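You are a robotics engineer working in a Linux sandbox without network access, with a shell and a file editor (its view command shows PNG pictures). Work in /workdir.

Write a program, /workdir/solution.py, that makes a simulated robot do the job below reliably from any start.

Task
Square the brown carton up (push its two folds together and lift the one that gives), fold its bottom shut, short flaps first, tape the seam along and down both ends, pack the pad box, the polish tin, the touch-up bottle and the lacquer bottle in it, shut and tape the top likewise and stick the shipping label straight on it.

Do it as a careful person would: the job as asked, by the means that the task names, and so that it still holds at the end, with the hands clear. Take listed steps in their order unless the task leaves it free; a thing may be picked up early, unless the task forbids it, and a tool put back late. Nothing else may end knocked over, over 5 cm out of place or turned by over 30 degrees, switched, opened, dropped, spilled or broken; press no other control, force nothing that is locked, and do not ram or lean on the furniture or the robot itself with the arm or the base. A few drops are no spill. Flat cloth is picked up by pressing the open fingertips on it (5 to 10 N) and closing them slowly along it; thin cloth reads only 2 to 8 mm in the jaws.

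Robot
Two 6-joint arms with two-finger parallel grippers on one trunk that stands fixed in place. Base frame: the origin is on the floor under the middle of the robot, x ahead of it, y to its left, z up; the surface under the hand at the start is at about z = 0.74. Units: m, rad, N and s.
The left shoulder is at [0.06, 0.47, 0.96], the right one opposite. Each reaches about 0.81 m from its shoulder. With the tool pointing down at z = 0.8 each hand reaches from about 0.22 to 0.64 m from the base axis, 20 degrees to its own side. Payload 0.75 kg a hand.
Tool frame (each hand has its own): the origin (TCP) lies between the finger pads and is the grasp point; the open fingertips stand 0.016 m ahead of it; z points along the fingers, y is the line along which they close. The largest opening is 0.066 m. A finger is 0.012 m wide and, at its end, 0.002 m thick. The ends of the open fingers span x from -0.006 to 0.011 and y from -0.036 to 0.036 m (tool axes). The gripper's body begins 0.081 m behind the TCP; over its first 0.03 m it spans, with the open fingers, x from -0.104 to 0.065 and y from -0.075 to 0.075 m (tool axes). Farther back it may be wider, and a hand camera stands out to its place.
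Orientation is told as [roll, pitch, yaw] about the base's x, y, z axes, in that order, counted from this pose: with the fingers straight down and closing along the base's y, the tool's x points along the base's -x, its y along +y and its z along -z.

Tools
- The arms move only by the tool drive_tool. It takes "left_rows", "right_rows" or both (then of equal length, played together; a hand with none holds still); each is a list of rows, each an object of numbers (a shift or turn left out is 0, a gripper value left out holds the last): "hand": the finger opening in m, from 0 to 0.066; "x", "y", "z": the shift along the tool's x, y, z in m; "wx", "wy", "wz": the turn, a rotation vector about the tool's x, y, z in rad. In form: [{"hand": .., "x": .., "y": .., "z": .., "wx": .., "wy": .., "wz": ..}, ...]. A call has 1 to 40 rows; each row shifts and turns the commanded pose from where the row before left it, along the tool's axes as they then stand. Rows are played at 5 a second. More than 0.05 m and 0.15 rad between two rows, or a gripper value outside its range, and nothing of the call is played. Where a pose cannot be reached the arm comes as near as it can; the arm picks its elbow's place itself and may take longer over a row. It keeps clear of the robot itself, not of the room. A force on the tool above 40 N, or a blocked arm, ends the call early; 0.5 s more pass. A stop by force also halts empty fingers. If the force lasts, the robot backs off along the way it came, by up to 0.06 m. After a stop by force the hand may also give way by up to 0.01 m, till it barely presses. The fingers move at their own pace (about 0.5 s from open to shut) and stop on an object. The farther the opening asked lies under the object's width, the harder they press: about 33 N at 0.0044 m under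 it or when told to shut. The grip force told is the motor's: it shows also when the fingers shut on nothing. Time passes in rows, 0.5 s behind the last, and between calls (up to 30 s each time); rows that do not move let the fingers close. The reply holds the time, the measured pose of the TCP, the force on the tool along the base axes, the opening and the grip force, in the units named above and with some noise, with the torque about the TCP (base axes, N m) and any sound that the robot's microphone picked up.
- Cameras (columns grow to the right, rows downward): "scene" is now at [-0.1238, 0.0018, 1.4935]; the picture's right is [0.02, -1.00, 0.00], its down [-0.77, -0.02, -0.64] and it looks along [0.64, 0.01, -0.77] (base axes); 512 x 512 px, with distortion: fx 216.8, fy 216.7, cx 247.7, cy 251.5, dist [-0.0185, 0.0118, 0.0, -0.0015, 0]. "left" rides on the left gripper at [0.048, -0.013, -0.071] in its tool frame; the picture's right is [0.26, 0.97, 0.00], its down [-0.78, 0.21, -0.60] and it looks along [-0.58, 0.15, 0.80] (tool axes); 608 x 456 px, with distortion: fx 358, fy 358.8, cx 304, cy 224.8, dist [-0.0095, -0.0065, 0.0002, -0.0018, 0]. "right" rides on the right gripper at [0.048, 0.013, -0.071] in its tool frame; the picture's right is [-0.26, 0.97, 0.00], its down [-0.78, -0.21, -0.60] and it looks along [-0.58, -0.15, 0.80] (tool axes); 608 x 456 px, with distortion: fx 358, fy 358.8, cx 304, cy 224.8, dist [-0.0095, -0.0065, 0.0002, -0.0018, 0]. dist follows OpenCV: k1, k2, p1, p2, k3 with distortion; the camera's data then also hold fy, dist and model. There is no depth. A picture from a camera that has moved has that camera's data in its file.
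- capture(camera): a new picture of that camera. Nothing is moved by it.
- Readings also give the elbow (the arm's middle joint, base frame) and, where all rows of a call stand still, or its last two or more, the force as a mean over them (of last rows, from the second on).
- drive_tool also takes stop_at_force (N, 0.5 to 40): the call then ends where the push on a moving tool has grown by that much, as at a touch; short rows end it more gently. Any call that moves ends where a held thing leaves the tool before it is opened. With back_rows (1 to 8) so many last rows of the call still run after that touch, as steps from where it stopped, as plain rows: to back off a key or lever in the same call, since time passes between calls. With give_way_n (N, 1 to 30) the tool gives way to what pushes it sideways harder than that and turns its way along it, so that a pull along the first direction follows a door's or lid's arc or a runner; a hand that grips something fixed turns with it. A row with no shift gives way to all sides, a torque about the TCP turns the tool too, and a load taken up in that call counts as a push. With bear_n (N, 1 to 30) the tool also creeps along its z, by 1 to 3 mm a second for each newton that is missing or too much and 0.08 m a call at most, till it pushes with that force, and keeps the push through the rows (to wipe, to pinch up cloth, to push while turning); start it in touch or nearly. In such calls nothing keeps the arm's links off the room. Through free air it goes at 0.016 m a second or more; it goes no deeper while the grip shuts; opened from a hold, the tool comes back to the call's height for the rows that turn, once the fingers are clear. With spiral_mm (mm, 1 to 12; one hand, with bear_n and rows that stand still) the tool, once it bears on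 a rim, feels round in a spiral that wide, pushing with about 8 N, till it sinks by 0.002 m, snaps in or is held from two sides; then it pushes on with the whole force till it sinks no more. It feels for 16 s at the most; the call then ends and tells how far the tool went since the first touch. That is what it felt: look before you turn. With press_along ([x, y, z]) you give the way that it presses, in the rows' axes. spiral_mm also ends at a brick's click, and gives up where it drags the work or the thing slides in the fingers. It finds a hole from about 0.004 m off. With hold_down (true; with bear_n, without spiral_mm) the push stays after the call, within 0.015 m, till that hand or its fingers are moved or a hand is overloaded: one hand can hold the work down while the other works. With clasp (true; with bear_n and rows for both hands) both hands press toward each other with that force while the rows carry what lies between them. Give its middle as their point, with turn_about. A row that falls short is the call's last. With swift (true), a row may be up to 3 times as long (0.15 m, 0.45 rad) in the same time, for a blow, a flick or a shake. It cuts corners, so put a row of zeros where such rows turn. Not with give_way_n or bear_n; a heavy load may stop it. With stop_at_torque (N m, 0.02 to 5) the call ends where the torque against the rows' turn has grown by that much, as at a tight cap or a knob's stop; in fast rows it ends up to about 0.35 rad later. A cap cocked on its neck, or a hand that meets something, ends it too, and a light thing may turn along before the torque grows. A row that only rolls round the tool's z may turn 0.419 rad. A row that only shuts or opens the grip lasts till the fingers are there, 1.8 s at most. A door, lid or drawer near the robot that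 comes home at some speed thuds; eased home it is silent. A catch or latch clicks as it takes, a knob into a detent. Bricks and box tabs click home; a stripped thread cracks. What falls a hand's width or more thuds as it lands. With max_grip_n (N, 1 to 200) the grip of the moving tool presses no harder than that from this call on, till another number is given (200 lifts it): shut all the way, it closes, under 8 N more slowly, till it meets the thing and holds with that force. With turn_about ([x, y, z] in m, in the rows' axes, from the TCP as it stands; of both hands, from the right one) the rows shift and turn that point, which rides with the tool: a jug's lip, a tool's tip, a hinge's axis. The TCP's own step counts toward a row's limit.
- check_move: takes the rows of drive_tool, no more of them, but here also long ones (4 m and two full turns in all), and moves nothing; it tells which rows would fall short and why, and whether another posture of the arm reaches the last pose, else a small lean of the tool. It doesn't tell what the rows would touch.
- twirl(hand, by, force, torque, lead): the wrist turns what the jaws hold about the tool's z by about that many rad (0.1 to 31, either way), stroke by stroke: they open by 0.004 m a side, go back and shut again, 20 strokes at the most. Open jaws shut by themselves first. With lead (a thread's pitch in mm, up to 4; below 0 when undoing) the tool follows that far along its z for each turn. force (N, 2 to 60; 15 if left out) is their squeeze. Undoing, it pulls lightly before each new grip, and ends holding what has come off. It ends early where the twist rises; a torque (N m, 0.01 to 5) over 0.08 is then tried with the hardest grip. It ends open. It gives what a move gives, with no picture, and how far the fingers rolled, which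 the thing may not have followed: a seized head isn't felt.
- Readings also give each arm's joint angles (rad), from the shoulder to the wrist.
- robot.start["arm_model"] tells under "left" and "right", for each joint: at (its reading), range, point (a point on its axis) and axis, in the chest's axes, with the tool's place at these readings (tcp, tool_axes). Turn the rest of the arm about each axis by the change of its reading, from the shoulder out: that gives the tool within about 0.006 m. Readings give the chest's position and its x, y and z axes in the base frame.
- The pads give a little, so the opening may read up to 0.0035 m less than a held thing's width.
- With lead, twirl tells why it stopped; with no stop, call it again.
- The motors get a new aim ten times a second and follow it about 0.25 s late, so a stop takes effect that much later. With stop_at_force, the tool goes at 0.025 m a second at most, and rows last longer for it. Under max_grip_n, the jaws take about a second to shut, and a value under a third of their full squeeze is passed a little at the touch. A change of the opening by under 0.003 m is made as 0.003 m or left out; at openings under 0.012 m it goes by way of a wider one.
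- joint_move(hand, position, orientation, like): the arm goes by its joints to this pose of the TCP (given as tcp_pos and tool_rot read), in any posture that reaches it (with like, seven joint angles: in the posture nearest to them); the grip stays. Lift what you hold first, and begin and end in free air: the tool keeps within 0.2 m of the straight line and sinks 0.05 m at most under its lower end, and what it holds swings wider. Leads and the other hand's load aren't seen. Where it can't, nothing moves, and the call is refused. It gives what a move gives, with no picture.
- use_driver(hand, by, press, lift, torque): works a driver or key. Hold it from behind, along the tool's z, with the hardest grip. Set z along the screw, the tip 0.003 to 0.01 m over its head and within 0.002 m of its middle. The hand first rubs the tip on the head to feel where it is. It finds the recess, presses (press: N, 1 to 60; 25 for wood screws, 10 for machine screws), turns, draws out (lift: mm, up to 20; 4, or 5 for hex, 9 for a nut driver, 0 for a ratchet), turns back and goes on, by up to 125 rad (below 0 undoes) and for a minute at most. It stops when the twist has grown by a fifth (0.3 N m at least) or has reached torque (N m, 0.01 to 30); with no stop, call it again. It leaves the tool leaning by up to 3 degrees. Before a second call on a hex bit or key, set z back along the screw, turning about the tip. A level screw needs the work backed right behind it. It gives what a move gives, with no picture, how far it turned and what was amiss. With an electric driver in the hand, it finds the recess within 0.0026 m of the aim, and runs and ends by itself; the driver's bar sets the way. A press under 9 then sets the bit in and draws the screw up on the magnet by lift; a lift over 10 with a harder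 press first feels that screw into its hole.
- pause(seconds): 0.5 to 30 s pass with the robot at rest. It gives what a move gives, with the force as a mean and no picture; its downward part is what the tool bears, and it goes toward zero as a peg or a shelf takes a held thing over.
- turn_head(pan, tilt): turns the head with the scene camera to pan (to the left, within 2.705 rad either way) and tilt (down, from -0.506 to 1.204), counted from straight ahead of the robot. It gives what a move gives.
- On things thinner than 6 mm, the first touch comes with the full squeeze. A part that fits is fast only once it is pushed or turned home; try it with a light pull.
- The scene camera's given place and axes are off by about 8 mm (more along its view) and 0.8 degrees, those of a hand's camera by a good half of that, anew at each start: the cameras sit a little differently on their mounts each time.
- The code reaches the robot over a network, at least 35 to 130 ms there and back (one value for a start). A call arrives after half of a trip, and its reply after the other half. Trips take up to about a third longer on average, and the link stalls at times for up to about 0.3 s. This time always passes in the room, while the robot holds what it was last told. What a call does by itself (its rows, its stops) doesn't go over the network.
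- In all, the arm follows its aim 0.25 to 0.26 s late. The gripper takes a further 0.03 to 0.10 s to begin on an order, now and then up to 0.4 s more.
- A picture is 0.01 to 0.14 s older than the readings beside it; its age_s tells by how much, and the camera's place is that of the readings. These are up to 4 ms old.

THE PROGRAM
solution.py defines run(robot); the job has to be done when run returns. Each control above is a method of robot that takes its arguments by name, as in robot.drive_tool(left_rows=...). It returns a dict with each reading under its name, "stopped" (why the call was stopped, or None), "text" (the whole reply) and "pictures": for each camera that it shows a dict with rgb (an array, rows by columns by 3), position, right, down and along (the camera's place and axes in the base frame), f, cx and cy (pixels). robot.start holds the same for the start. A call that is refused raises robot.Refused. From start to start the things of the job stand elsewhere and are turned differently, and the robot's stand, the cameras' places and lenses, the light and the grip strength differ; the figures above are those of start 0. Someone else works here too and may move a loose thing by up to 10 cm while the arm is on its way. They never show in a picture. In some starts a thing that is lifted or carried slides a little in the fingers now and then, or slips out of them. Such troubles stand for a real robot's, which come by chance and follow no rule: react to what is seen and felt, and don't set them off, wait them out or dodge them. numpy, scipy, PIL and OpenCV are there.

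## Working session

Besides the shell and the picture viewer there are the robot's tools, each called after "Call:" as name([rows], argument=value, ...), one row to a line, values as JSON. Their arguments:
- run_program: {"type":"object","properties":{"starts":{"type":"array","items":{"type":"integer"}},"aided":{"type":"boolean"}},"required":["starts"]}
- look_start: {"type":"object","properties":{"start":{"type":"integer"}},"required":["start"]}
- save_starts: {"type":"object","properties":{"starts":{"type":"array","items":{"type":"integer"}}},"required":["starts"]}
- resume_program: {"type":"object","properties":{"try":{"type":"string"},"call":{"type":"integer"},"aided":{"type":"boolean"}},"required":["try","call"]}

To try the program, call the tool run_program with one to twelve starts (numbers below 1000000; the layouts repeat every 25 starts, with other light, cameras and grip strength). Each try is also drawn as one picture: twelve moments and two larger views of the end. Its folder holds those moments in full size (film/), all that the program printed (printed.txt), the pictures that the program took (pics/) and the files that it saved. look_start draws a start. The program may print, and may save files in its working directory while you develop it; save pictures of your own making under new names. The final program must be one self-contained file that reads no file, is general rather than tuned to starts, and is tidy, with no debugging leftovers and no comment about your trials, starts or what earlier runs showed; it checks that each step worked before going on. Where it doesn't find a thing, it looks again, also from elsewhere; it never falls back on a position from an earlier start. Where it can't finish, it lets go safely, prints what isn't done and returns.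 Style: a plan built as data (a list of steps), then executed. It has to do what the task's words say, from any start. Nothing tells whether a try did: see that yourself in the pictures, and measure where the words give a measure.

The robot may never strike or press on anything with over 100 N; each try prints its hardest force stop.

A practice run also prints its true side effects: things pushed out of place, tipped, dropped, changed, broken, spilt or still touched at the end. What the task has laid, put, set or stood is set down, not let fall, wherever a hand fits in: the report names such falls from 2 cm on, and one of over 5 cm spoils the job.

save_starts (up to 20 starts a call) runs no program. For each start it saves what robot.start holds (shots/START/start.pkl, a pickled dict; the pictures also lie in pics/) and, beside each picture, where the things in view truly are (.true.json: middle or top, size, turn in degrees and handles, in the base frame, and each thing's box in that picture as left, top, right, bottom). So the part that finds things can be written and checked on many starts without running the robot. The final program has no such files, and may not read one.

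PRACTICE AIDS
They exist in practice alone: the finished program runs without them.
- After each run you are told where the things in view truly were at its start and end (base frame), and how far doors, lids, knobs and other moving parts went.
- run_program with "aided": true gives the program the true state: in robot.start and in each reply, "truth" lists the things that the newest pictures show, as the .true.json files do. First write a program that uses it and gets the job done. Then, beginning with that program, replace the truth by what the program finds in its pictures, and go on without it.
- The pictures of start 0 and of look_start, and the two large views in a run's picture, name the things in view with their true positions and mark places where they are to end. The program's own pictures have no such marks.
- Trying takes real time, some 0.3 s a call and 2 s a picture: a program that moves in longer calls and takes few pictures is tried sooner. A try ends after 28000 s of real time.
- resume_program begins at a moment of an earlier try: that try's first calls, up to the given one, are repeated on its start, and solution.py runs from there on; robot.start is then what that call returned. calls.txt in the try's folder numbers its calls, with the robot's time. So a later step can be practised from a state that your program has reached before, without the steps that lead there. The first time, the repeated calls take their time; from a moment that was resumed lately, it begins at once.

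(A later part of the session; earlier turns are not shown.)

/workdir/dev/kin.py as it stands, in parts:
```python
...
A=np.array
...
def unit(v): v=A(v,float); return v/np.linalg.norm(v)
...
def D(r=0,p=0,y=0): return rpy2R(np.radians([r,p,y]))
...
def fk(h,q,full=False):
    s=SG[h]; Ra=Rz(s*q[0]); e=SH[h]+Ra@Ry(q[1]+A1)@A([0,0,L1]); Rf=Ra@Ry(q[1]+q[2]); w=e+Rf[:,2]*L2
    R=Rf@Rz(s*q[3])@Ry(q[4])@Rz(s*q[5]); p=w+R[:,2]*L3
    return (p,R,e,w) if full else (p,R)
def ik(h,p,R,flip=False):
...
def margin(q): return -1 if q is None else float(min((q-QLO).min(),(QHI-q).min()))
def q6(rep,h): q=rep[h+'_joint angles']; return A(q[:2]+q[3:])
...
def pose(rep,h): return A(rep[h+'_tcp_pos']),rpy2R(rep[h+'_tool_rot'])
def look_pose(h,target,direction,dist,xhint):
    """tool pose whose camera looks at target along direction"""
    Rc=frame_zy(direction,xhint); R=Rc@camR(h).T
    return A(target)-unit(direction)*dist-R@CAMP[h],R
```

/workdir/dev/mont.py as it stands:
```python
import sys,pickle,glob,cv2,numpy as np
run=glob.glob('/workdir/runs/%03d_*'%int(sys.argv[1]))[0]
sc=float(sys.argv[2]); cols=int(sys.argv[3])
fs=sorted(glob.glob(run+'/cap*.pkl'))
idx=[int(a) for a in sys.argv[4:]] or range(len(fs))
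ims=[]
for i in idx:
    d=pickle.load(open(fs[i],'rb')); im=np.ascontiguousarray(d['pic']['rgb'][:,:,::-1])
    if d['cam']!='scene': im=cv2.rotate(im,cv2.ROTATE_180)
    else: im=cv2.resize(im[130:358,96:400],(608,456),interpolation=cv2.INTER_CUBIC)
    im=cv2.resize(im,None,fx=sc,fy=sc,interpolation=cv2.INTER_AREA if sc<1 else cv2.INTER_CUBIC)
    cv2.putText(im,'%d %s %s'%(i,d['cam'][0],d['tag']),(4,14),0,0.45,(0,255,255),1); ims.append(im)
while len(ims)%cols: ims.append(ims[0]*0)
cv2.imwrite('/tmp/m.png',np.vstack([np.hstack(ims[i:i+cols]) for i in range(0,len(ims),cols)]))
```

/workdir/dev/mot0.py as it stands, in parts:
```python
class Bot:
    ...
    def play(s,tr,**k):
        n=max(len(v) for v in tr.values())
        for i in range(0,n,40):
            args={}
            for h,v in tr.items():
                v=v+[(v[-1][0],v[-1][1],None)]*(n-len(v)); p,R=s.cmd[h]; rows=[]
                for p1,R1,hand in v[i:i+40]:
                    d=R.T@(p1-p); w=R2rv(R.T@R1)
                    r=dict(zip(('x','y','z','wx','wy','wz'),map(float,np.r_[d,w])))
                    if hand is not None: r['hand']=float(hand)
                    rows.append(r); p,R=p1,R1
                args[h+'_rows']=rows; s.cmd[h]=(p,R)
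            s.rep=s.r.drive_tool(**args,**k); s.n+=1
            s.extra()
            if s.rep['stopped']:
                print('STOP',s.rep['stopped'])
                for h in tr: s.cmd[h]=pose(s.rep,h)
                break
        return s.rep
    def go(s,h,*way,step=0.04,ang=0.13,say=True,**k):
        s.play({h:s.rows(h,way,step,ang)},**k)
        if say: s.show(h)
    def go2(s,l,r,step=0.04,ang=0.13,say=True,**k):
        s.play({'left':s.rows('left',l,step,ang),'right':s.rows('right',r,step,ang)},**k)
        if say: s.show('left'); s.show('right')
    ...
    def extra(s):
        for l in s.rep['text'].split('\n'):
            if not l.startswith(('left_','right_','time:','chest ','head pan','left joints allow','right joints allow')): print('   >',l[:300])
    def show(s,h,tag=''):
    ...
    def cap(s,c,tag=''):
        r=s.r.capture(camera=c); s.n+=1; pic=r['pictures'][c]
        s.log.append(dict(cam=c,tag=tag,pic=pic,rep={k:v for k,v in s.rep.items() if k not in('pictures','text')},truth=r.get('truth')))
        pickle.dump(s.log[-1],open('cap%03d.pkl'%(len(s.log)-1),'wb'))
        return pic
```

View /tmp/m.png

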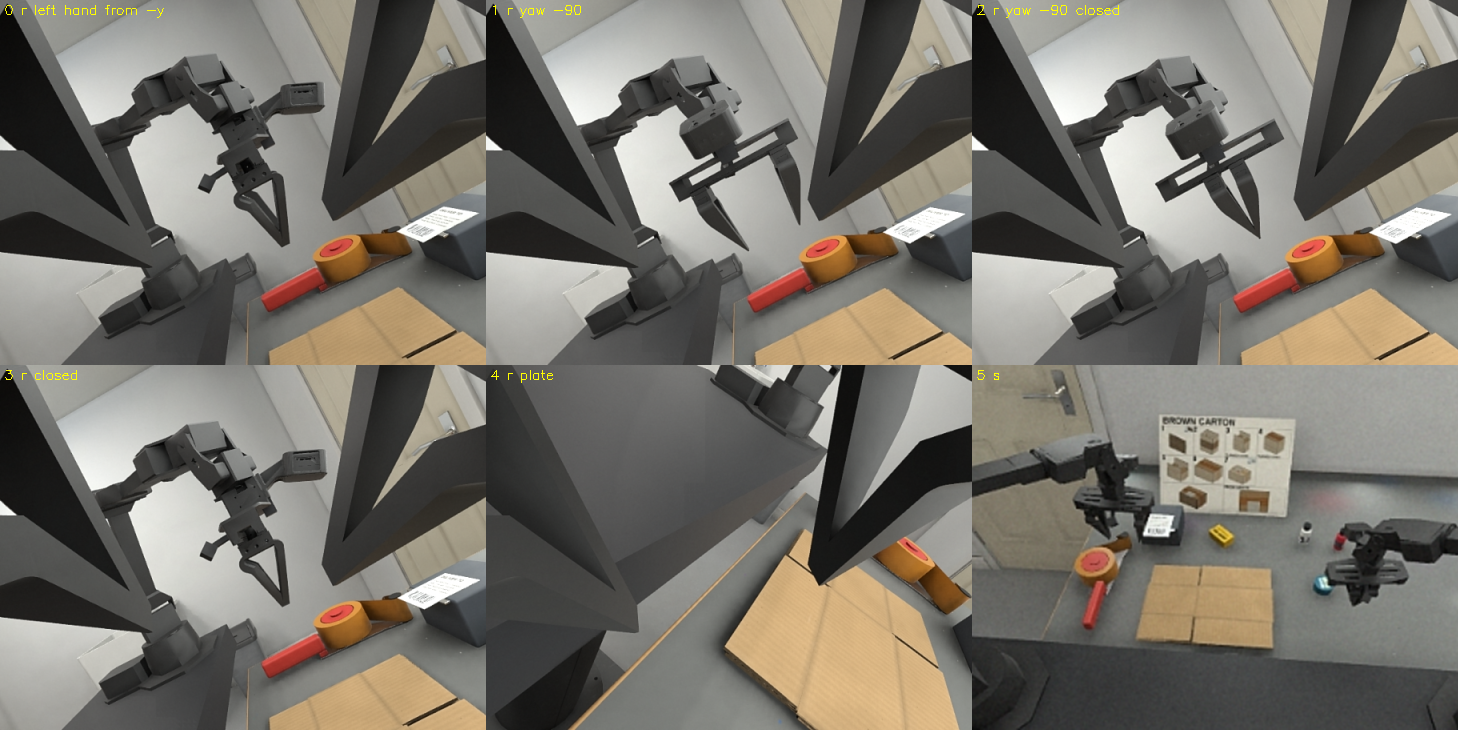

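```bash
cd /workdir; head -24 runs/006_start1/printed.txt | cut -c1-220; python3 - <<'E'
exec(open('dev/kin.py').read())
import json
for s in range(25):
    d=pickle.load(open(f'shots/{s}/start.pkl','rb')); p=d['pictures']['scene']
    t={}
    import glob
    for f in glob.glob(f'shots/{s}/pics/*.true.json'):
        for x in json.load(open(f))['things']: t[x['name']]=x
    w=t.get('brown carton back wall'); g=t.get('red tape gun'); c=t.get('brown carton inside')
    print(s,np.round(p['position'],2),round(p['f']),d['head pan, tilt'],'back',w and w['centre'],c and c['yaw'],'gun',g and (g['centre'][:2],g['yaw'],g['size']), d['chest position'][2])
E
```

```text
 #1 r [ 0.298 -0.35   1.053] e [-2.1  0.5  2.9] [0.4 0.  0. ] F [7.7, 4.4, 2.6] o 0.066
 #2 l [0.359 0.122 0.953] e [-1.4  1.8  3.3] [ 0.3  0.4 -0.2] F [-7.5, 7.8, -0.8] o 0.066
 #3 r [ 0.356 -0.126  1.027] e [-2.7 -2.3 -0.7] [ 0.1 -0.  -0.3] F [-10.1, -4.6, -1.4] o 0.066
 #5 l [0.36  0.12  0.951] e [0.3 0.3 1.3] [-0.1  0.2  0.1] F [-0.2, -0.6, 0.6] o 0.066
 #7 l [0.36  0.12  0.951] e [0.3 0.3 1.2] [-0.1  0.2  0.1] F [-0.5, 0.2, 1.3] o 0.0
 #9 l [0.361 0.12  0.951] e [0.6 0.  1. ] [-0.1  0.1 -0.1] F [2.5, -1.7, 2.6] o 0.0
 #11 l [0.362 0.248 0.997] e [ 1.6 -2.5 -3.4] [-0.   0.2  0.1] F [9.8, -6.4, -0.8] o 0.0655
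 #12 r [ 0.297 -0.251  1.05 ] e [-3.3 -1.4  0.1] [ 0.6  0.1 -0. ] F [-6.8, -6.0, -6.0] o 0.066
 #13 r [ 0.221 -0.181  0.873] e [1.  2.6 5.2] [ 0.6 -1.   0.2] F [-0.3, 1.6, 5.2] o 0.066
0.25 0.9 every row is in reach ['stopped', 'text', 'every row is in reach', 'pictures']
0.2 0.9 every row is in reach ['stopped', 'text', 'every row is in reach', 'pictures']
0.15 0.9 every row is in reach ['stopped', 'text', 'every row is in reach', 'pictures']
0.25 0.85 every row is in reach ['stopped', 'text', 'every row is in reach', 'pictures']
0.2 0.85 every row is in reach ['stopped', 'text', 'every row is in reach', 'pictures']
0.15 0.85 every row is in reach ['stopped', 'text', 'every row is in reach', 'pictures']
0.25 0.8 every row is in reach ['stopped', 'text', 'every row is in reach', 'pictures']
0.2 0.8 right hand would fall short: row 1 (row 1: the arm would meet the robot's body; short by 0.075 m and 1.606 rad; another posture of the arm reaches the last pose) ['stopped', 'text', 'right hand would fall short',
0.15 0.8 right hand would fall short: row 1 (row 1: the arm would meet the robot's body; short by 0.101 m and 1.833 rad; no clear posture reaches the last pose from here) ['stopped', 'text', 'right hand would fall short'
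 #15 r [ 0.302 -0.249  0.794] e [1.9 1.4 4.3] [ 0.9 -0.5  0. ] F [1.7, 1.8, 4.1] o 0.0
 #16 r [ 0.303 -0.248  0.77 ] e [2.8 2.4 4.8] [ 0.9 -0.5  0. ] F [0.9, 0.9, 4.0] o 0.0
 #17 r [ 0.302 -0.247  0.764] e [2.3 2.9 4. ] [ 0.8 -0.5  0. ] F [1.0, 0.8, 4.2] o 0.0
 #18 r [ 0.302 -0.248  0.758] e [1.8 2.1 3.1] [ 0.7 -0.3  0. ] F [-1.0, -1.0, 4.6] o 0.0
 #19 r [ 0.302 -0.248  0.757] e [2.  2.2 6.8] [ 0.7 -0.4  0. ] F [-3.0, -4.7, 15.0] o 0.0
 #20 r [ 0.302 -0.248  0.757] e [ 2.2  2.1 11.7] [ 0.8 -0.4  0. ] F [-8.4, -9.1, 34.6] o 0.0
0 [-0.12  0.    1.49] 217 [0.021, 0.88] back [0.322, -0.035, 0.751] -79.0 gun None 0.9601
1 [-0.12  0.01  1.49] 212 [0.065, 0.883] back [0.363, 0.005, 0.751] -90.0 gun ([0.406, 0.384], 2.0, [0.307, 0.125, 0.058]) 0.9599
2 [-0.12  0.    1.5 ] 244 [0.007, 0.827] back [0.313, -0.048, 0.751] -109.0 gun ([0.415, 0.418], -5.0, [0.307, 0.125, 0.058]) 0.9602
3 [-0.12  0.01  1.51] 270 [0.096, 0.714] back [0.451, 0.035, 0.751] -76.0 gun ([0.432, 0.528], -3.0, [0.307, 0.125, 0.058]) 0.96
4 [-0.12 -0.    1.51] 276 [-0.045, 0.723] back [0.426, 0.038, 0.751] -88.0 gun None 0.9599
5 [-0.12 -0.01  1.5 ] 203 [-0.068, 0.805] back [0.312, -0.042, 0.751] -111.0 gun ([0.407, 0.384], 2.0, [0.307, 0.125, 0.058]) 0.9601
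6 [-0.12 -0.01  1.5 ] 262 [-0.072, 0.862] back [0.328, -0.063, 0.751] -77.0 gun None 0.96
7 [-0.14  0.01  1.48] 199 [0.223, 1.124] back [0.34, 0.022, 0.751] -59.0 gun ([0.408, 0.432], 6.0, [0.307, 0.125, 0.058]) 0.9602
8 [-0.13 -0.    1.48] 228 [-0.024, 1.026] back [0.363, 0.005, 0.751] -90.0 gun ([0.407, 0.384], 2.0, [0.307, 0.125, 0.058]) 0.96
9 [-0.12 -0.    1.49] 256 [-0.045, 0.873] back [0.363, -0.095, 0.751] -90.0 gun ([0.407, 0.284], 2.0, [0.307, 0.125, 0.058]) 0.9599
10 [-0.13  0.01  1.49] 249 [0.12, 0.897] back [0.363, 0.005, 0.751] -90.0 gun None 0.96
11 [-0.14 -0.01  1.48] 238 [-0.175, 1.061] back [0.363, -0.095, 0.751] -90.0 gun ([0.407, 0.284], 2.0, [0.307, 0.125, 0.058]) 0.96
12 [-0.13  0.    1.48] 256 [0.002, 1.037] back [0.34, -0.101, 0.751] -86.0 gun ([0.424, 0.304], 4.0, [0.307, 0.125, 0.058]) 0.96
13 [-0.12  0.01  1.5 ] 247 [0.066, 0.822] back [0.375, 0.085, 0.751] -93.0 gun None 0.9601
14 [-0.13 -0.    1.49] 254 [-0.033, 0.92] back [0.363, -0.045, 0.751] -90.0 gun ([0.406, 0.334], 2.0, [0.307, 0.125, 0.058]) 0.9599
15 [-0.12  0.    1.5 ] 232 [0.021, 0.782] back [0.411, -0.017, 0.751] -91.0 gun ([0.457, 0.384], 2.0, [0.307, 0.125, 0.058]) 0.9601
16 [-0.12  0.    1.49] 237 [0.019, 0.89] back [0.363, 0.055, 0.751] -90.0 gun ([0.406, 0.434], 2.0, [0.307, 0.125, 0.058]) 0.9599
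17 [-0.12  0.02  1.51] 271 [0.197, 0.74] back [0.363, 0.005, 0.751] -90.0 gun ([0.406, 0.384], 2.0, [0.307, 0.125, 0.058]) 0.9601
18 [-0.12  0.    1.5 ] 214 [0.054, 0.848] back [0.333, -0.102, 0.751] -77.0 gun ([0.456, 0.33], 7.0, [0.307, 0.125, 0.058]) 0.9601
19 [-0.12  0.01  1.5 ] 265 [0.061, 0.752] back [0.379, 0.035, 0.751] -104.0 gun ([0.441, 0.413], 6.0, [0.307, 0.125, 0.058]) 0.96
20 [-0.13  0.    1.48] 276 [0.021, 1.038] back [0.312, -0.069, 0.751] -105.0 gun ([0.431, 0.381], -1.0, [0.307, 0.125, 0.058]) 0.9601
21 [-0.14  0.    1.48] 206 [0.059, 1.079] back [0.392, 0.034, 0.751] -61.0 gun None 0.9601
22 [-0.12 -0.01  1.5 ] 271 [-0.061, 0.81] back [0.363, -0.095, 0.751] -90.0 gun ([0.407, 0.284], 2.0, [0.307, 0.125, 0.058]) 0.96
23 [-0.12  0.    1.49] 275 [0.007, 0.899] back [0.363, 0.005, 0.751] -90.0 gun ([0.406, 0.384], 2.0, [0.307, 0.125, 0.058]) 0.9599
24 [-0.12 -0.02  1.5 ] 229 [-0.19, 0.84] back [0.32, -0.11, 0.751] -84.0 gun ([0.438, 0.381], -3.0, [0.307, 0.125, 0.058]) 0.96
```

```bash
cd /workdir; cat >> dev/mot0.py <<'E'
    def truth(s,rep=None):
        t=(rep or s.rep).get('truth') or []
        return {x['name'].replace('brown carton','c').replace(' ','_'):x for x in t}
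    def tt(s,tag='',more=()):
        t=s.truth(); o=[]
        for n,x in t.items():
            if 'now' in x: o.append('%s=%d'%(''.join(w[0] for w in n.split('_')[1:])+('k' if 'back' in n else ''),x['now']))
        for n in ('c',)+tuple(more):
            if n in t: x=t[n]; o.append('%s %s y%d t%d'%(n,x['centre'],x['yaw'],x['tilt']))
        print('  T',tag,' '.join(sorted(o)))
    def wait(s,t): s.rep=s.r.pause(seconds=t); s.n+=1
E
cat > dev/exp.py <<'E'
def run(robot):
    b=Bot(robot)
    b.go2([([0.33,0.3,0.95],D(0,0,-45))],[([0.33,-0.2,0.95],D(0,0,45))],say=False)
    b.cap('scene')
    RL=D(0,-20,-90); RR=D(0,-30,90); X=0.363
    b.go2([([X,0.265,0.85],RL),([X,0.265,0.77],RL)],[([X,-0.125,0.85],RR),([X,-0.125,0.77],RR)])
    b.go2([([X,0.265,0.755],RL)],[([X,-0.125,0.755],RR)],step=0.01)
    b.cap('left'); b.cap('right')
    b.go2([([X,0.255,0.755],RL)],[([X,-0.105,0.755],RR)],step=0.005);b.tt()
    b.go2([([X,0.252,0.755],RL)],[([X,-0.096,0.755],RR)],step=0.005);b.tt()
    b.cap('right')
    def arc(f,r=0.137):
        f=np.radians(f); return A([X,0.045-r*np.cos(f)-0.004-0.006*np.sin(f),0.755+r*np.sin(f)*0.85])
    for f0,f1 in[(0,5),(5,15),(15,40),(40,65),(65,90)]:
        b.go('right',*[(arc(f),RR) for f in np.linspace(f0,f1,6)[1:]],step=0.01); b.tt(f1)
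    b.cap('scene'); b.cap('right'); b.tt()
    b.wait(2)
    b.go('right',(arc(90)+[0,-0.09,0.02],RR),step=0.01); b.cap('scene'); b.tt('released')
    b.wait(5); b.tt()
E
cat dev/kin.py dev/mot0.py dev/exp.py > solution.py
```

```text
(no output)
```

Call:
run_program(starts=[1], aided=true)

```text
start 1: the program ran to its end; ended at 32 s after 20 calls; force stops 3, the hardest at 42 N; side effects: none; picture: runs/007_start1/film.png
truly, at the start (base frame, m): brown carton middle [0.363, 0.145, 0.742], turned -90.0 degrees; pad box middle [0.604, 0.056, 0.754], turned 46.0 degrees; brown carton inside top [0.318, 0.145, 0.813], turned -90.0 degrees; polish tin middle [0.437, -0.235, 0.753], turned 12.0 degrees; touch-up bottle middle [0.598, -0.302, 0.777], turned -30.0 degrees; lacquer bottle middle [0.612, -0.198, 0.777], turned -174.0 degrees; shipping label middle [0.576, 0.24, 0.815], turned -90.0 degrees; brown carton back wall middle [0.363, 0.005, 0.751], turned to 178.0 degrees (shut 90.0, open 0.0); brown carton back bottom flap middle [0.277, 0.005, 0.751], turned to 0.0 degrees (shut 90.0, open 0.0); brown carton left bottom flap middle [0.28, 0.175, 0.748], turned to 0.0 degrees (shut 90.0, open 0.0); brown carton back top flap middle [0.449, 0.005, 0.751], turned to 0.0 degrees (shut 90.0, open 0.0); brown carton left wall middle [0.363, 0.175, 0.748], turned to 2.0 degrees (shut 90.0, open 0.0); brown carton front bottom flap middle [0.277, 0.145, 0.742], turned to 0.0 degrees (shut 90.0, open 0.0); brown carton left top flap middle [0.445, 0.175, 0.748], turned to 0.0 degrees (shut 90.0, open 0.0); brown carton front top flap middle [0.449, 0.145, 0.742], turned to 0.0 degrees (shut 90.0, open 0.0); red tape gun middle [0.406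, 0.384, 0.769], turned 2.0 degrees
truly, at the end (base frame, m): brown carton middle [0.36, 0.154, 0.742], turned -89.0 degrees; pad box middle [0.604, 0.056, 0.754], turned 46.0 degrees; brown carton inside top [0.316, 0.153, 0.813], turned -89.0 degrees; polish tin middle [0.437, -0.235, 0.753], turned 12.0 degrees; touch-up bottle middle [0.598, -0.302, 0.777], turned -30.0 degrees; lacquer bottle middle [0.612, -0.198, 0.777], turned -174.0 degrees; shipping label middle [0.576, 0.24, 0.815], turned -90.0 degrees; brown carton left wall middle [0.36, 0.184, 0.748], turned to 2.0 degrees (shut 90.0, open 0.0); brown carton left top flap middle [0.442, 0.186, 0.748], turned to 0.0 degrees (shut 90.0, open 0.0); brown carton left bottom flap middle [0.277, 0.182, 0.748], turned to 0.0 degrees (shut 90.0, open 0.0); brown carton front top flap middle [0.447, 0.156, 0.742], turned to 0.0 degrees (shut 90.0, open 0.0); red tape gun middle [0.406, 0.384, 0.769], turned 2.0 degrees; brown carton front bottom flap middle [0.274, 0.152, 0.742], turned to 0.0 degrees (shut 90.0, open 0.0); brown carton back wall middle [0.364, 0.014, 0.751], turned to 178.0 degrees (shut 90.0, open 0.0); brown carton back bottom flap middle [0.277, 0.012, 0.751], turned to 0.0 degrees (shut 90.0, open 0.0); brown carton back top flap middle [0.45, 0.016, 0.751], turned to 0.0 degrees (shut 90.0, open 0.0)
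truly, parts that move: brown carton back wall turns from 90 (shut) to 0 (open) degrees: 178 at the start, 178 to 178 on the way, 178 at the end; brown carton back bottom flap turns from 90 (shut) to 0 (open) degrees: 0 at the start, 0 to 0 on the way, 0 at the end; brown carton left bottom flap turns from 90 (shut) to 0 (open) degrees: 0 at the start, 0 to 0 on the way, 0 at the end; brown carton back top flap turns from 90 (shut) to 0 (open) degrees: 0 at the start, 0 to 0 on the way, 0 at the end; brown carton left wall turns from 90 (shut) to 0 (open) degrees: 2 at the start, 2 to 2 on the way, 2 at the end; brown carton front bottom flap turns from 90 (shut) to 0 (open) degrees: 0 at the start, 0 to 0 on the way, 0 at the end; brown carton left top flap turns from 90 (shut) to 0 (open) degrees: 0 at the start, 0 to 0 on the way, 0 at the end; brown carton front top flap turns from 90 (shut) to 0 (open) degrees: 0 at the start, 0 to 0 on the way, 0 at the end
t0 ftf=0 lbf=0 ltf=0 lw=2 rtf=0 rw=2
   > stops so far: 2, the hardest at 42 N
   > stopped in row 5 (right hand): the force on the tool passed its limit at 42 N (the readings are from after the stop); the commanded pose is now the measured one
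STOP stopped in row 5 (right hand): the force on the tool passed its limit at 42 N (the readings are from after the stop); the commanded pose is now the measured one
 #8 l [0.363 0.262 0.759] e [0. 0. 0.] [0. 0. 0.] F [-2.5, 0.6, 3.3] o 0.066
 #8 r [ 0.368 -0.116  0.763] e [0. 0. 0.] [0. 0. 0.] F [5.0, 3.0, 0.0] o 0.066
  T  bbfk=0 bwk=178 c [0.363, 0.145, 0.742] y-90 t0 ftf=0 lbf=0 ltf=0 lw=2 rtf=0 rw=2
   > stops so far: 3, the hardest at 42 N
   > stopped in row 5 (right hand): the force on the tool passed its limit at 40 N (the readings are from after the stop); the commanded pose is now the measured one
STOP stopped in row 5 (right hand): the force on the tool passed its limit at 40 N (the readings are from after the stop); the commanded pose is now the measured one
 #10 r [ 0.369 -0.113  0.763] e [0. 0. 0.] [0. 0. 0.] F [0.1, -0.2, -0.3] o 0.066
  T 5 bbfk=0 btfk=0 bwk=178 c [0.363, 0.145, 0.742] y-90 t0 lbf=0 ltf=0 lw=2 rtf=0 rw=2
   > stops so far: 3, the hardest at 42 N
 #11 r [ 0.36  -0.098  0.775] e [ -3.1  -5.3 -10.2] [-0.9  0.9 -0.3] F [-0.1, -0.2, -7.6] o 0.066
  T 15 bbfk=0 bwk=178 c [0.36, 0.154, 0.742] y-89 t0 ftf=0 lbf=0 ltf=0 lw=2 rtf=0 rw=2
   > stops so far: 3, the hardest at 42 N
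 #12 r [ 0.361 -0.074  0.817] e [ -1.9  -6.1 -12.8] [-1.1  1.  -0.3] F [-0.7, -0.9, -8.0] o 0.066
  T 40 bbfk=0 bwk=178 c [0.36, 0.154, 0.742] y-89 t0 ftf=0 lbf=0 ltf=0 lw=2 rtf=0 rw=2
   > stops so far: 3, the hardest at 42 N
 #13 r [ 0.363 -0.026  0.862] e [ 0.  -3.4  1.7] [-0.1 -0.1 -0.3] F [-9.1, -8.5, 0.8] o 0.066
  T 65 bbfk=0 bwk=178 c [0.36, 0.154, 0.742] y-89 t0 fbf=0 ftf=0 lbf=0 ltf=0 lw=2 rw=2
   > stops so far: 3, the hardest at 42 N
 #14 r [0.363 0.032 0.872] e [ 0.1 -2.8  0.8] [-0.2 -0.1 -0.1] F [-9.1, -13.0, -0.2] o 0.066
  T 90 bbfk=0 bwk=178 c [0.36, 0.154, 0.742] y-89 t0 fbf=0 ftf=0 lbf=0 ltf=0 lw=2 rw=2
  T  bbfk=0 bwk=178 c [0.36, 0.154, 0.742] y-89 t0 fbf=0 ftf=0 lbf=0 ltf=0 lw=2 rw=2
   > stops so far: 3, the hardest at 42 N
 #18 r [ 0.361 -0.055  0.882] e [-1.9 -0.1 -9.7] [-1.   0.6  0.2] F [11.3, 11.4, -3.9] o 0.066
  T released bbfk=0 btfk=0 bwk=178 c [0.36, 0.154, 0.742] y-89 t0 fbf=0 ftf=0 lbf=0 ltf=0 lw=2
  T  bbfk=0 btfk=0 bwk=178 c [0.36, 0.154, 0.742] y-89 t0 fbf=0 ftf=0 lbf=0 ltf=0 lw=2
```

```bash
cd /workdir; python3 dev/mont.py 7 0.7 3 1 2 3 4 5 6; head -20 runs/007*/printed.txt
```

```text
 #3 l [0.364 0.262 0.776] e [ 1.4 -2.6  5.9] [-0.7 -0.2 -0.3] F [2.2, -0.7, 4.2] o 0.066
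 #3 r [ 0.365 -0.121  0.778] e [1.9 4.1 7.8] [ 0.6 -0.4  0.4] F [0.7, -0.9, 4.2] o 0.066
 #4 l [0.364 0.262 0.761] e [ 1.5 -2.6  5.8] [-0.7 -0.1 -0. ] F [1.5, 0.5, 5.3] o 0.066
 #4 r [ 0.365 -0.121  0.763] e [2.  3.9 8.4] [ 0.9 -0.4  0.3] F [-1.9, -2.9, 10.7] o 0.066
   > stops so far: 1, the hardest at 40 N
   > stopped in row 4 (right hand): the force on the tool passed its limit at 40 N (the readings are from after the stop); the commanded pose is now the measured one
STOP stopped in row 4 (right hand): the force on the tool passed its limit at 40 N (the readings are from after the stop); the commanded pose is now the measured one
 #7 l [0.363 0.262 0.759] e [0. 0. 0.] [0. 0. 0.] F [-0.6, 0.8, 3.2] o 0.066
 #7 r [ 0.366 -0.119  0.763] e [0. 0. 0.] [0. 0. 0.] F [5.0, 3.3, 1.0] o 0.066
  T  bbfk=0 bwk=178 c [0.363, 0.145, 0.742] y-90 t0 ftf=0 lbf=0 ltf=0 lw=2 rtf=0 rw=2
   > stops so far: 2, the hardest at 42 N
   > stopped in row 5 (right hand): the force on the tool passed its limit at 42 N (the readings are from after the stop); the commanded pose is now the measured one
STOP stopped in row 5 (right hand): the force on the tool passed its limit at 42 N (the readings are from after the stop); the commanded pose is now the measured one
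 #8 l [0.363 0.262 0.759] e [0. 0. 0.] [0. 0. 0.] F [-2.5, 0.6, 3.3] o 0.066
 #8 r [ 0.368 -0.116  0.763] e [0. 0. 0.] [0. 0. 0.] F [5.0, 3.0, 0.0] o 0.066
  T  bbfk=0 bwk=178 c [0.363, 0.145, 0.742] y-90 t0 ftf=0 lbf=0 ltf=0 lw=2 rtf=0 rw=2
   > stops so far: 3, the hardest at 42 N
   > stopped in row 5 (right hand): the force on the tool passed its limit at 40 N (the readings are from after the stop); the commanded pose is now the measured one
STOP stopped in row 5 (right hand): the force on the tool passed its limit at 40 N (the readings are from after the stop); the commanded pose is now the measured one
 #10 r [ 0.369 -0.113  0.763] e [0. 0. 0.] [0. 0. 0.] F [0.1, -0.2, -0.3] o 0.066
```

View /tmp/m.png

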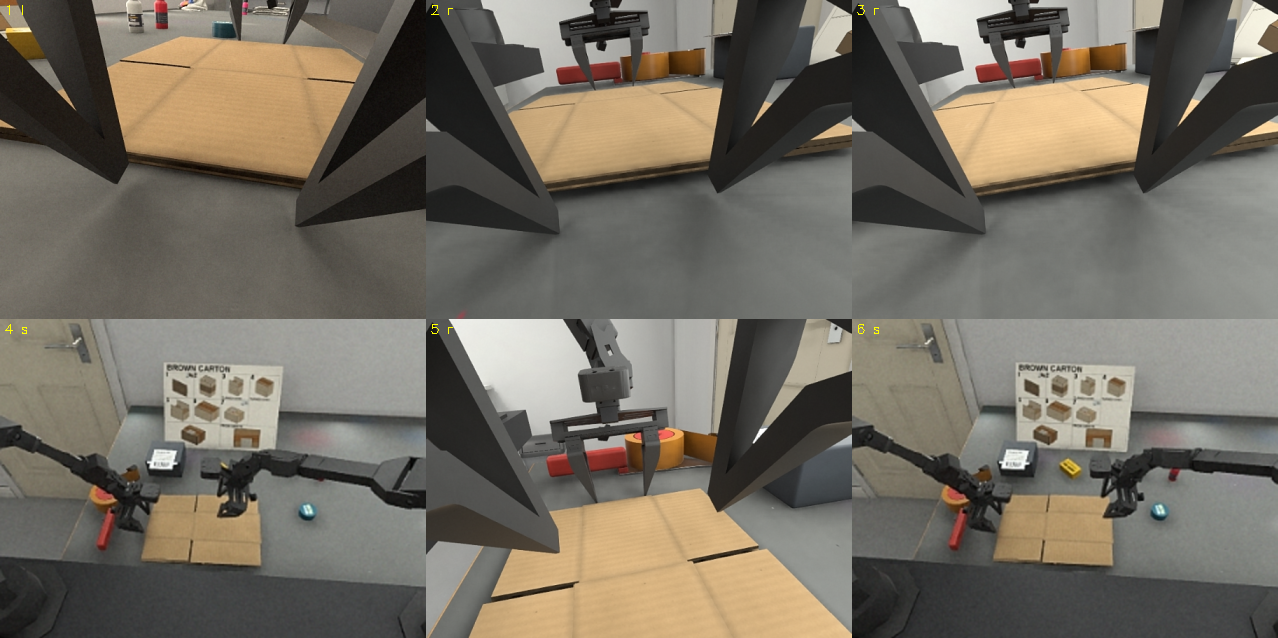

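```bash
cd /workdir; python3 - <<'E'
s=open('dev/mot0.py').read()
s=s.replace("""            s.extra()
""","""            s.extra()
            pickle.dump(dict(n=s.n,args=args,k=k,cmd=dict(s.cmd),rep={a:v for a,v in s.rep.items() if a not in('pictures',)}),open('moves.pkl','ab'))
""")
s=s.replace("'right joints allow')","'right joints allow','stops so far','truth')").replace("print('STOP',s.rep['stopped'])","pass")
open('dev/mot0.py','w').write(s)
E
cat > dev/exp.py <<'E'
def run(robot):
    b=Bot(robot); rng=np.random.default_rng(1)
    t=b.truth(); C=(A(t['c_back_wall']['centre'])+A(t['c_left_wall']['centre']))/2
    home={'left':([0.25,0.42,1.05],D(0,0,0)),'right':([0.25,-0.42,1.05],D(0,0,0))}
    b.go2([home['left']],[home['right']],say=False)
    b.cap('scene')
    for h in ('left','right'):
        n=0; qp=q6(b.rep,h); tries=0
        while n<22:
            tries+=1
            el=np.radians(rng.uniform(40,88)); az=rng.uniform(-np.pi,np.pi); dr=A([np.cos(el)*np.cos(az),np.cos(el)*np.sin(az),-np.sin(el)])
            a=rng.uniform(-np.pi,np.pi); e1=unit(np.cross(dr,[0.01,0.02,1])); e2=np.cross(dr,e1)
            p,R=look_pose(h,C+[rng.uniform(-.02,.02),rng.uniform(-.03,.03),0],dr,rng.uniform(0.25,0.36),e1*np.cos(a)+e2*np.sin(a))
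            q=ik(h,p,R)
            if margin(q)<0.15 or q[4]<0.3 or abs(q[3])>1.5 or abs(q[5])>2.3 or p[0]<0.24 or p[2]<0.9 or R[2,2]>-0.15 or q[2]<0.5: continue
            if np.abs(q-qp).max()>1.5: continue
            m=int(np.ceil(max(np.abs(q-qp).max()/0.06,4)))
            way=[fk(h,qp+(q-qp)*i/m) for i in range(1,m+1)]
            if min(w[0][2] for w in way)<0.88: continue
            b.go(h,*way,way[-1],say=False); b.cap(h); qp=q; n+=1
            if n%4==0:
                for k in range(3):
                    d=rng.normal(size=3)*0.004; b.go(h,(b.cmd[h][0]+d,b.cmd[h][1]),say=False)
                b.go(h,(p,R),say=False)
        b.go(h,home[h],say=False)
E
cat dev/kin.py dev/mot0.py dev/exp.py > solution.py
```

```text
(no output)
```

Call:
run_program(starts=[1,2], aided=true)

```text
start 1: the program ran to its end; ended at 224 s after 133 calls; force stops 0; side effects: none; picture: runs/008_start1/film.png
truly, at the start (base frame, m): brown carton middle [0.363, 0.145, 0.742], turned -90.0 degrees; pad box middle [0.604, 0.056, 0.754], turned 46.0 degrees; brown carton inside top [0.318, 0.145, 0.813], turned -90.0 degrees; polish tin middle [0.437, -0.235, 0.753], turned 12.0 degrees; touch-up bottle middle [0.598, -0.302, 0.777], turned -30.0 degrees; lacquer bottle middle [0.612, -0.198, 0.777], turned -174.0 degrees; shipping label middle [0.576, 0.24, 0.815], turned -90.0 degrees; brown carton back wall middle [0.363, 0.005, 0.751], turned to 178.0 degrees (shut 90.0, open 0.0); brown carton back bottom flap middle [0.277, 0.005, 0.751], turned to 0.0 degrees (shut 90.0, open 0.0); brown carton left bottom flap middle [0.28, 0.175, 0.748], turned to 0.0 degrees (shut 90.0, open 0.0); brown carton back top flap middle [0.449, 0.005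, 0.751], turned to 0.0 degrees (shut 90.0, open 0.0); brown carton left wall middle [0.363, 0.175, 0.748], turned to 2.0 degrees (shut 90.0, open 0.0); brown carton front bottom flap middle [0.277, 0.145, 0.742], turned to 0.0 degrees (shut 90.0, open 0.0); brown carton left top flap middle [0.445, 0.175, 0.748], turned to 0.0 degrees (shut 90.0, open 0.0); brown carton front top flap middle [0.449, 0.145, 0.742], turned to 0.0 degrees (shut 90.0, open 0.0); red tape gun middle [0.406, 0.384, 0.769], turned 2.0 degrees
truly, at the end (base frame, m): pad box middle [0.604, 0.056, 0.754], turned 46.0 degrees; brown carton inside top [0.318, 0.145, 0.813], turned -90.0 degrees; polish tin middle [0.437, -0.235, 0.753], turned 12.0 degrees; lacquer bottle middle [0.612, -0.198, 0.777], turned -174.0 degrees; shipping label middle [0.576, 0.24, 0.815], turned -90.0 degrees; brown carton back bottom flap middle [0.277, 0.005, 0.751], turned to 0.0 degrees (shut 90.0, open 0.0); brown carton back wall middle [0.363, 0.005, 0.751], turned to 178.0 degrees (shut 90.0, open 0.0); brown carton back top flap middle [0.449, 0.005, 0.751], turned to 0.0 degrees (shut 90.0, open 0.0); red tape gun middle [0.406, 0.384, 0.769], turned 2.0 degrees; brown carton front bottom flap middle [0.277, 0.145, 0.742], turned to 0.0 degrees (shut 90.0, open 0.0); brown carton left bottom flap middle [0.28, 0.175, 0.748], turned to 0.0 degrees (shut 90.0, open 0.0); brown carton left wall middle [0.363, 0.175, 0.748], turned to 2.0 degrees (shut 90.0, open 0.0); brown carton front top flap middle [0.449, 0.145, 0.742], turned to 0.0 degrees (shut 90.0, open 0.0); brown carton left top flap middle [0.445, 0.175, 0.748], turned to 0.0 degrees (shut 90.0, open 0.0)
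truly, parts that move: brown carton back wall turns from 90 (shut) to 0 (open) degrees: 178 at the start, 178 to 178 on the way, 178 at the end; brown carton back bottom flap turns from 90 (shut) to 0 (open) degrees: 0 at the start, 0 to 0 on the way, 0 at the end; brown carton left bottom flap turns from 90 (shut) to 0 (open) degrees: 0 at the start, 0 to 0 on the way, 0 at the end; brown carton back top flap turns from 90 (shut) to 0 (open) degrees: 0 at the start, 0 to 0 on the way, 0 at the end; brown carton left wall turns from 90 (shut) to 0 (open) degrees: 2 at the start, 2 to 2 on the way, 2 at the end; brown carton front bottom flap turns from 90 (shut) to 0 (open) degrees: 0 at the start, 0 to 0 on the way, 0 at the end; brown carton left top flap turns from 90 (shut) to 0 (open) degrees: 0 at the start, 0 to 0 on the way, 0 at the end; brown carton front top flap turns from 90 (shut) to 0 (open) degrees: 0 at the start, 0 to 0 on the way, 0 at the end
   > right hand out of reach, approached as far as the arm can: row 8 (row 8: joint 6 at its end (1 is at the shoulder); short by 0.013 m and 0.087 rad)

start 2: the program ran to its end; ended at 211 s after 132 calls; force stops 0; side effects: none; picture: runs/008_start2/film.png
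truly, at the start (base frame, m): brown carton middle [0.359, 0.084, 0.742], turned -109.0 degrees; pad box middle [0.601, -0.129, 0.754], turned -170.0 degrees; brown carton inside top [0.317, 0.098, 0.813], turned -109.0 degrees; polish tin middle [0.481, -0.236, 0.753], turned 7.0 degrees; touch-up bottle middle [0.594, -0.033, 0.777], turned 13.0 degrees; lacquer bottle middle [0.526, -0.047, 0.777], turned -132.0 degrees; shipping label middle [0.578, 0.234, 0.815], turned -75.0 degrees; brown carton left wall middle [0.369, 0.112, 0.748], turned to 2.0 degrees (shut 90.0, open 0.0); brown carton left bottom flap middle [0.292, 0.139, 0.748], turned to 0.0 degrees (shut 90.0, open 0.0); brown carton left top flap middle [0.447, 0.085, 0.748], turned to 0.0 degrees (shut 90.0, open 0.0); brown carton front bottom flap middle [0.278, 0.112, 0.742], turned to 0.0 degrees (shut 90.0, open 0.0); brown carton back wall middle [0.313, -0.048, 0.751], turned to 178.0 degrees (shut 90.0, open 0.0); brown carton back top flap middle [0.395, -0.077, 0.751], turned to 0.0 degrees (shut 90.0, open 0.0); brown carton front top flap middle [0.441, 0.055, 0.742], turned to 0.0 degrees (shut 90.0, open 0.0); brown carton back bottom flap middle [0.232, -0.02, 0.751], turned to 0.0 degrees (shut 90.0, open 0.0); red tape gun middle [0.415, 0.418, 0.769], turned -5.0 degrees
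truly, at the end (base frame, m): brown carton middle [0.359, 0.084, 0.742], turned -109.0 degrees; pad box middle [0.601, -0.129, 0.754], turned -170.0 degrees; brown carton inside top [0.317, 0.098, 0.813], turned -109.0 degrees; polish tin middle [0.481, -0.236, 0.753], turned 7.0 degrees; touch-up bottle middle [0.594, -0.033, 0.777], turned 13.0 degrees; lacquer bottle middle [0.526, -0.047, 0.777], turned -132.0 degrees; shipping label middle [0.578, 0.234, 0.815], turned -75.0 degrees; red tape gun middle [0.415, 0.418, 0.769], turned -5.0 degrees; brown carton left bottom flap middle [0.292, 0.139, 0.748], turned to 0.0 degrees (shut 90.0, open 0.0); brown carton front bottom flap middle [0.278, 0.112, 0.742], turned to 0.0 degrees (shut 90.0, open 0.0); brown carton left wall middle [0.369, 0.112, 0.748], turned to 2.0 degrees (shut 90.0, open 0.0)
truly, parts that move: brown carton left wall turns from 90 (shut) to 0 (open) degrees: 2 at the start, 2 to 2 on the way, 2 at the end; brown carton left bottom flap turns from 90 (shut) to 0 (open) degrees: 0 at the start, 0 to 0 on the way, 0 at the end; brown carton left top flap turns from 90 (shut) to 0 (open) degrees: 0 at the start, 0 to 0 on the way, 0 at the end; brown carton front bottom flap turns from 90 (shut) to 0 (open) degrees: 0 at the start, 0 to 0 on the way, 0 at the end; brown carton back wall turns from 90 (shut) to 0 (open) degrees: 178 at the start, 178 to 178 on the way, 178 at the end; brown carton back top flap turns from 90 (shut) to 0 (open) degrees: 0 at the start, 0 to 0 on the way, 0 at the end; brown carton front top flap turns from 90 (shut) to 0 (open) degrees: 0 at the start, 0 to 0 on the way, 0 at the end; brown carton back bottom flap turns from 90 (shut) to 0 (open) degrees: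 0 at the start, 0 to 0 on the way, 0 at the end
```

```bash
cd /workdir; ls runs; python3 dev/mont.py 8 0.5 4 1 2 3 4 5 6 7 8 25 26 27 28; python3 - <<'E'
exec(open('dev/kin.py').read())
import glob
def load(f):
    o=[];f=open(f,'rb')
    while 1:
        try:o.append(pickle.load(f))
        except EOFError: return o
M=load(glob.glob('runs/008*/moves.pkl')[0])
np.set_printoptions(suppress=True,linewidth=200)
prev=None
for m in M[:24]:
    h='left'
    if 'left_rows' not in m['args']: continue
    qc=ik(h,*m['cmd'][h]); qm=ik(h,*pose(m['rep'],h))
    if prev is not None: print(np.round(qc,1),np.round(qc-prev,2),np.round((qm-qc)*1000),np.round(1000*(pose(m['rep'],h)[0]-m['cmd'][h][0])))
    prev=qc
E
```

```text
003_start1
004_start1
005_start1
006_start1
007_start1
008_start1
008_start2
[ 1.2  0.3  1.6 -0.7  1.5 -1.1] [ 0.97  0.88 -0.53 -0.68 -0.12 -1.4 ] [ -3. -11.  12.   1.   7.   7.] [-1.  5.  2.]
[ 1.2  0.3  1.4 -0.7  1.6 -1.4] [ 0.   -0.01 -0.13 -0.    0.09 -0.21] [-2.  3. 15.  1. -2.  4.] [-0.  3. -5.]
[ 1.   0.2  1.8 -0.5  0.8 -1.9] [-0.26 -0.15  0.37  0.2  -0.73 -0.52] [ 6. 18. -4. -6.  3.  7.] [-1. -2. -7.]
[ 1.2  0.6  1.4 -0.8  1.5 -1.5] [ 0.27  0.4  -0.46 -0.29  0.63  0.38] [-0. -6.  2.  0.  3. -3.] [-0.  1.  2.]
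[ 1.2  0.5  1.4 -0.8  1.4 -1.5] [ 0.01 -0.03  0.05  0.   -0.01  0.02] [ -4.  21. -20.  -1.  10.  -9.] [ 3. -1. -4.]
[ 1.3  0.5  1.4 -0.8  1.4 -1.5] [ 0.01 -0.    0.01  0.   -0.    0.01] [ -5.  25. -20.  -1.  11. -10.] [ 3. -1. -6.]
[ 1.2  0.5  1.4 -0.8  1.4 -1.5] [-0.01  0.   -0.01 -0.   -0.   -0.01] [  2.  21. -11.  -0.  11.  -3.] [-0. -1. -6.]
[ 1.2  0.6  1.4 -0.8  1.5 -1.5] [-0.01  0.03 -0.05  0.    0.01 -0.02] [ 3. -4.  2. -1. -0.  2.] [-1. -1.  1.]
[ 1.2  0.3  1.8 -1.   0.8 -2. ] [-0.03 -0.25  0.48 -0.24 -0.66 -0.48] [ 3. 23. -9.  1.  8.  7.] [-0. -1. -8.]
[ 0.6  0.6  1.3  0.1  1.7 -0.8] [-0.57  0.23 -0.57  1.14  0.92  1.21] [ 2. -1. -2. -0.  2. -3.] [-0. -1.  1.]
[ 1.3  0.2  1.9 -0.8  1.2 -0.6] [ 0.68 -0.4   0.66 -0.9  -0.49  0.15] [ -1.  16. -11.   4.   8.  -6.] [ 0. -1. -3.]
[ 1.3  0.7  0.9 -0.7  2.  -1. ] [-0.03  0.55 -0.99  0.11  0.72 -0.4 ] [ 3. -3. -3. -4.  2. -1.] [-1. -1.  2.]
[ 1.3  0.7  0.9 -0.7  2.  -1. ] [ 0.01  0.   -0.    0.    0.    0.01] [-4. -3. -4. -5.  2. -7.] [2. 1. 3.]
[ 1.3  0.7  0.9 -0.7  2.  -1. ] [ 0.   -0.    0.01  0.   -0.    0.01] [ -5.   0. -11.  -6.   5. -12.] [3. 0. 3.]
[ 1.3  0.7  0.9 -0.7  2.  -1. ] [-0.    0.01 -0.02 -0.    0.   -0.01] [-1. -1. -7. -2.  4. -4.] [ 1. -0.  2.]
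[ 1.3  0.7  0.9 -0.7  2.  -1. ] [-0.01 -0.01  0.01 -0.   -0.   -0.01] [  2.  11. -15.   1.   8.  -1.] [-1. -2. -1.]
[ 0.4  0.5  1.3  0.2  1.6 -1.7] [-0.9  -0.21  0.38  0.86 -0.4  -0.65] [  1.  29. -13.   1.   9.   5.] [ 0. -1. -9.]
[ 0.9  0.9  0.6 -0.4  2.  -1.4] [ 0.53  0.39 -0.7  -0.59  0.47  0.32] [ -0.   5. -14.   2.   8.  -6.] [-0. -1.  1.]
[ 0.9  0.1  1.8 -0.5  1.  -1.5] [ 0.01 -0.75  1.19 -0.13 -1.02 -0.13] [-2. 13. -3.  5.  5.  1.] [ 0.  1. -5.]
[ 1.4 -0.1  2.5 -1.3  1.  -0.4] [ 0.52 -0.28  0.66 -0.81  0.    1.08] [-8.  7. -6.  0.  0. -3.] [ 2. -0. -0.]
[ 1.5 -0.1  2.5 -1.3  1.  -0.4] [ 0.01 -0.    0.03 -0.01 -0.    0.03] [-14.   2.  -6.  -0.  -1. -10.] [4. 1. 1.]
[ 1.5 -0.2  2.5 -1.3  1.  -0.4] [ 0.02 -0.02  0.    0.02  0.02 -0.02] [-17.   6.  -6. -11. -11.  -2.] [ 4. -1.  0.]
[ 1.5 -0.2  2.5 -1.3  1.  -0.4] [ 0.01 -0.01  0.01  0.01  0.01  0.  ] [-13.   4. -10.  -7.  -6.  -8.] [ 3. -2.  2.]
```

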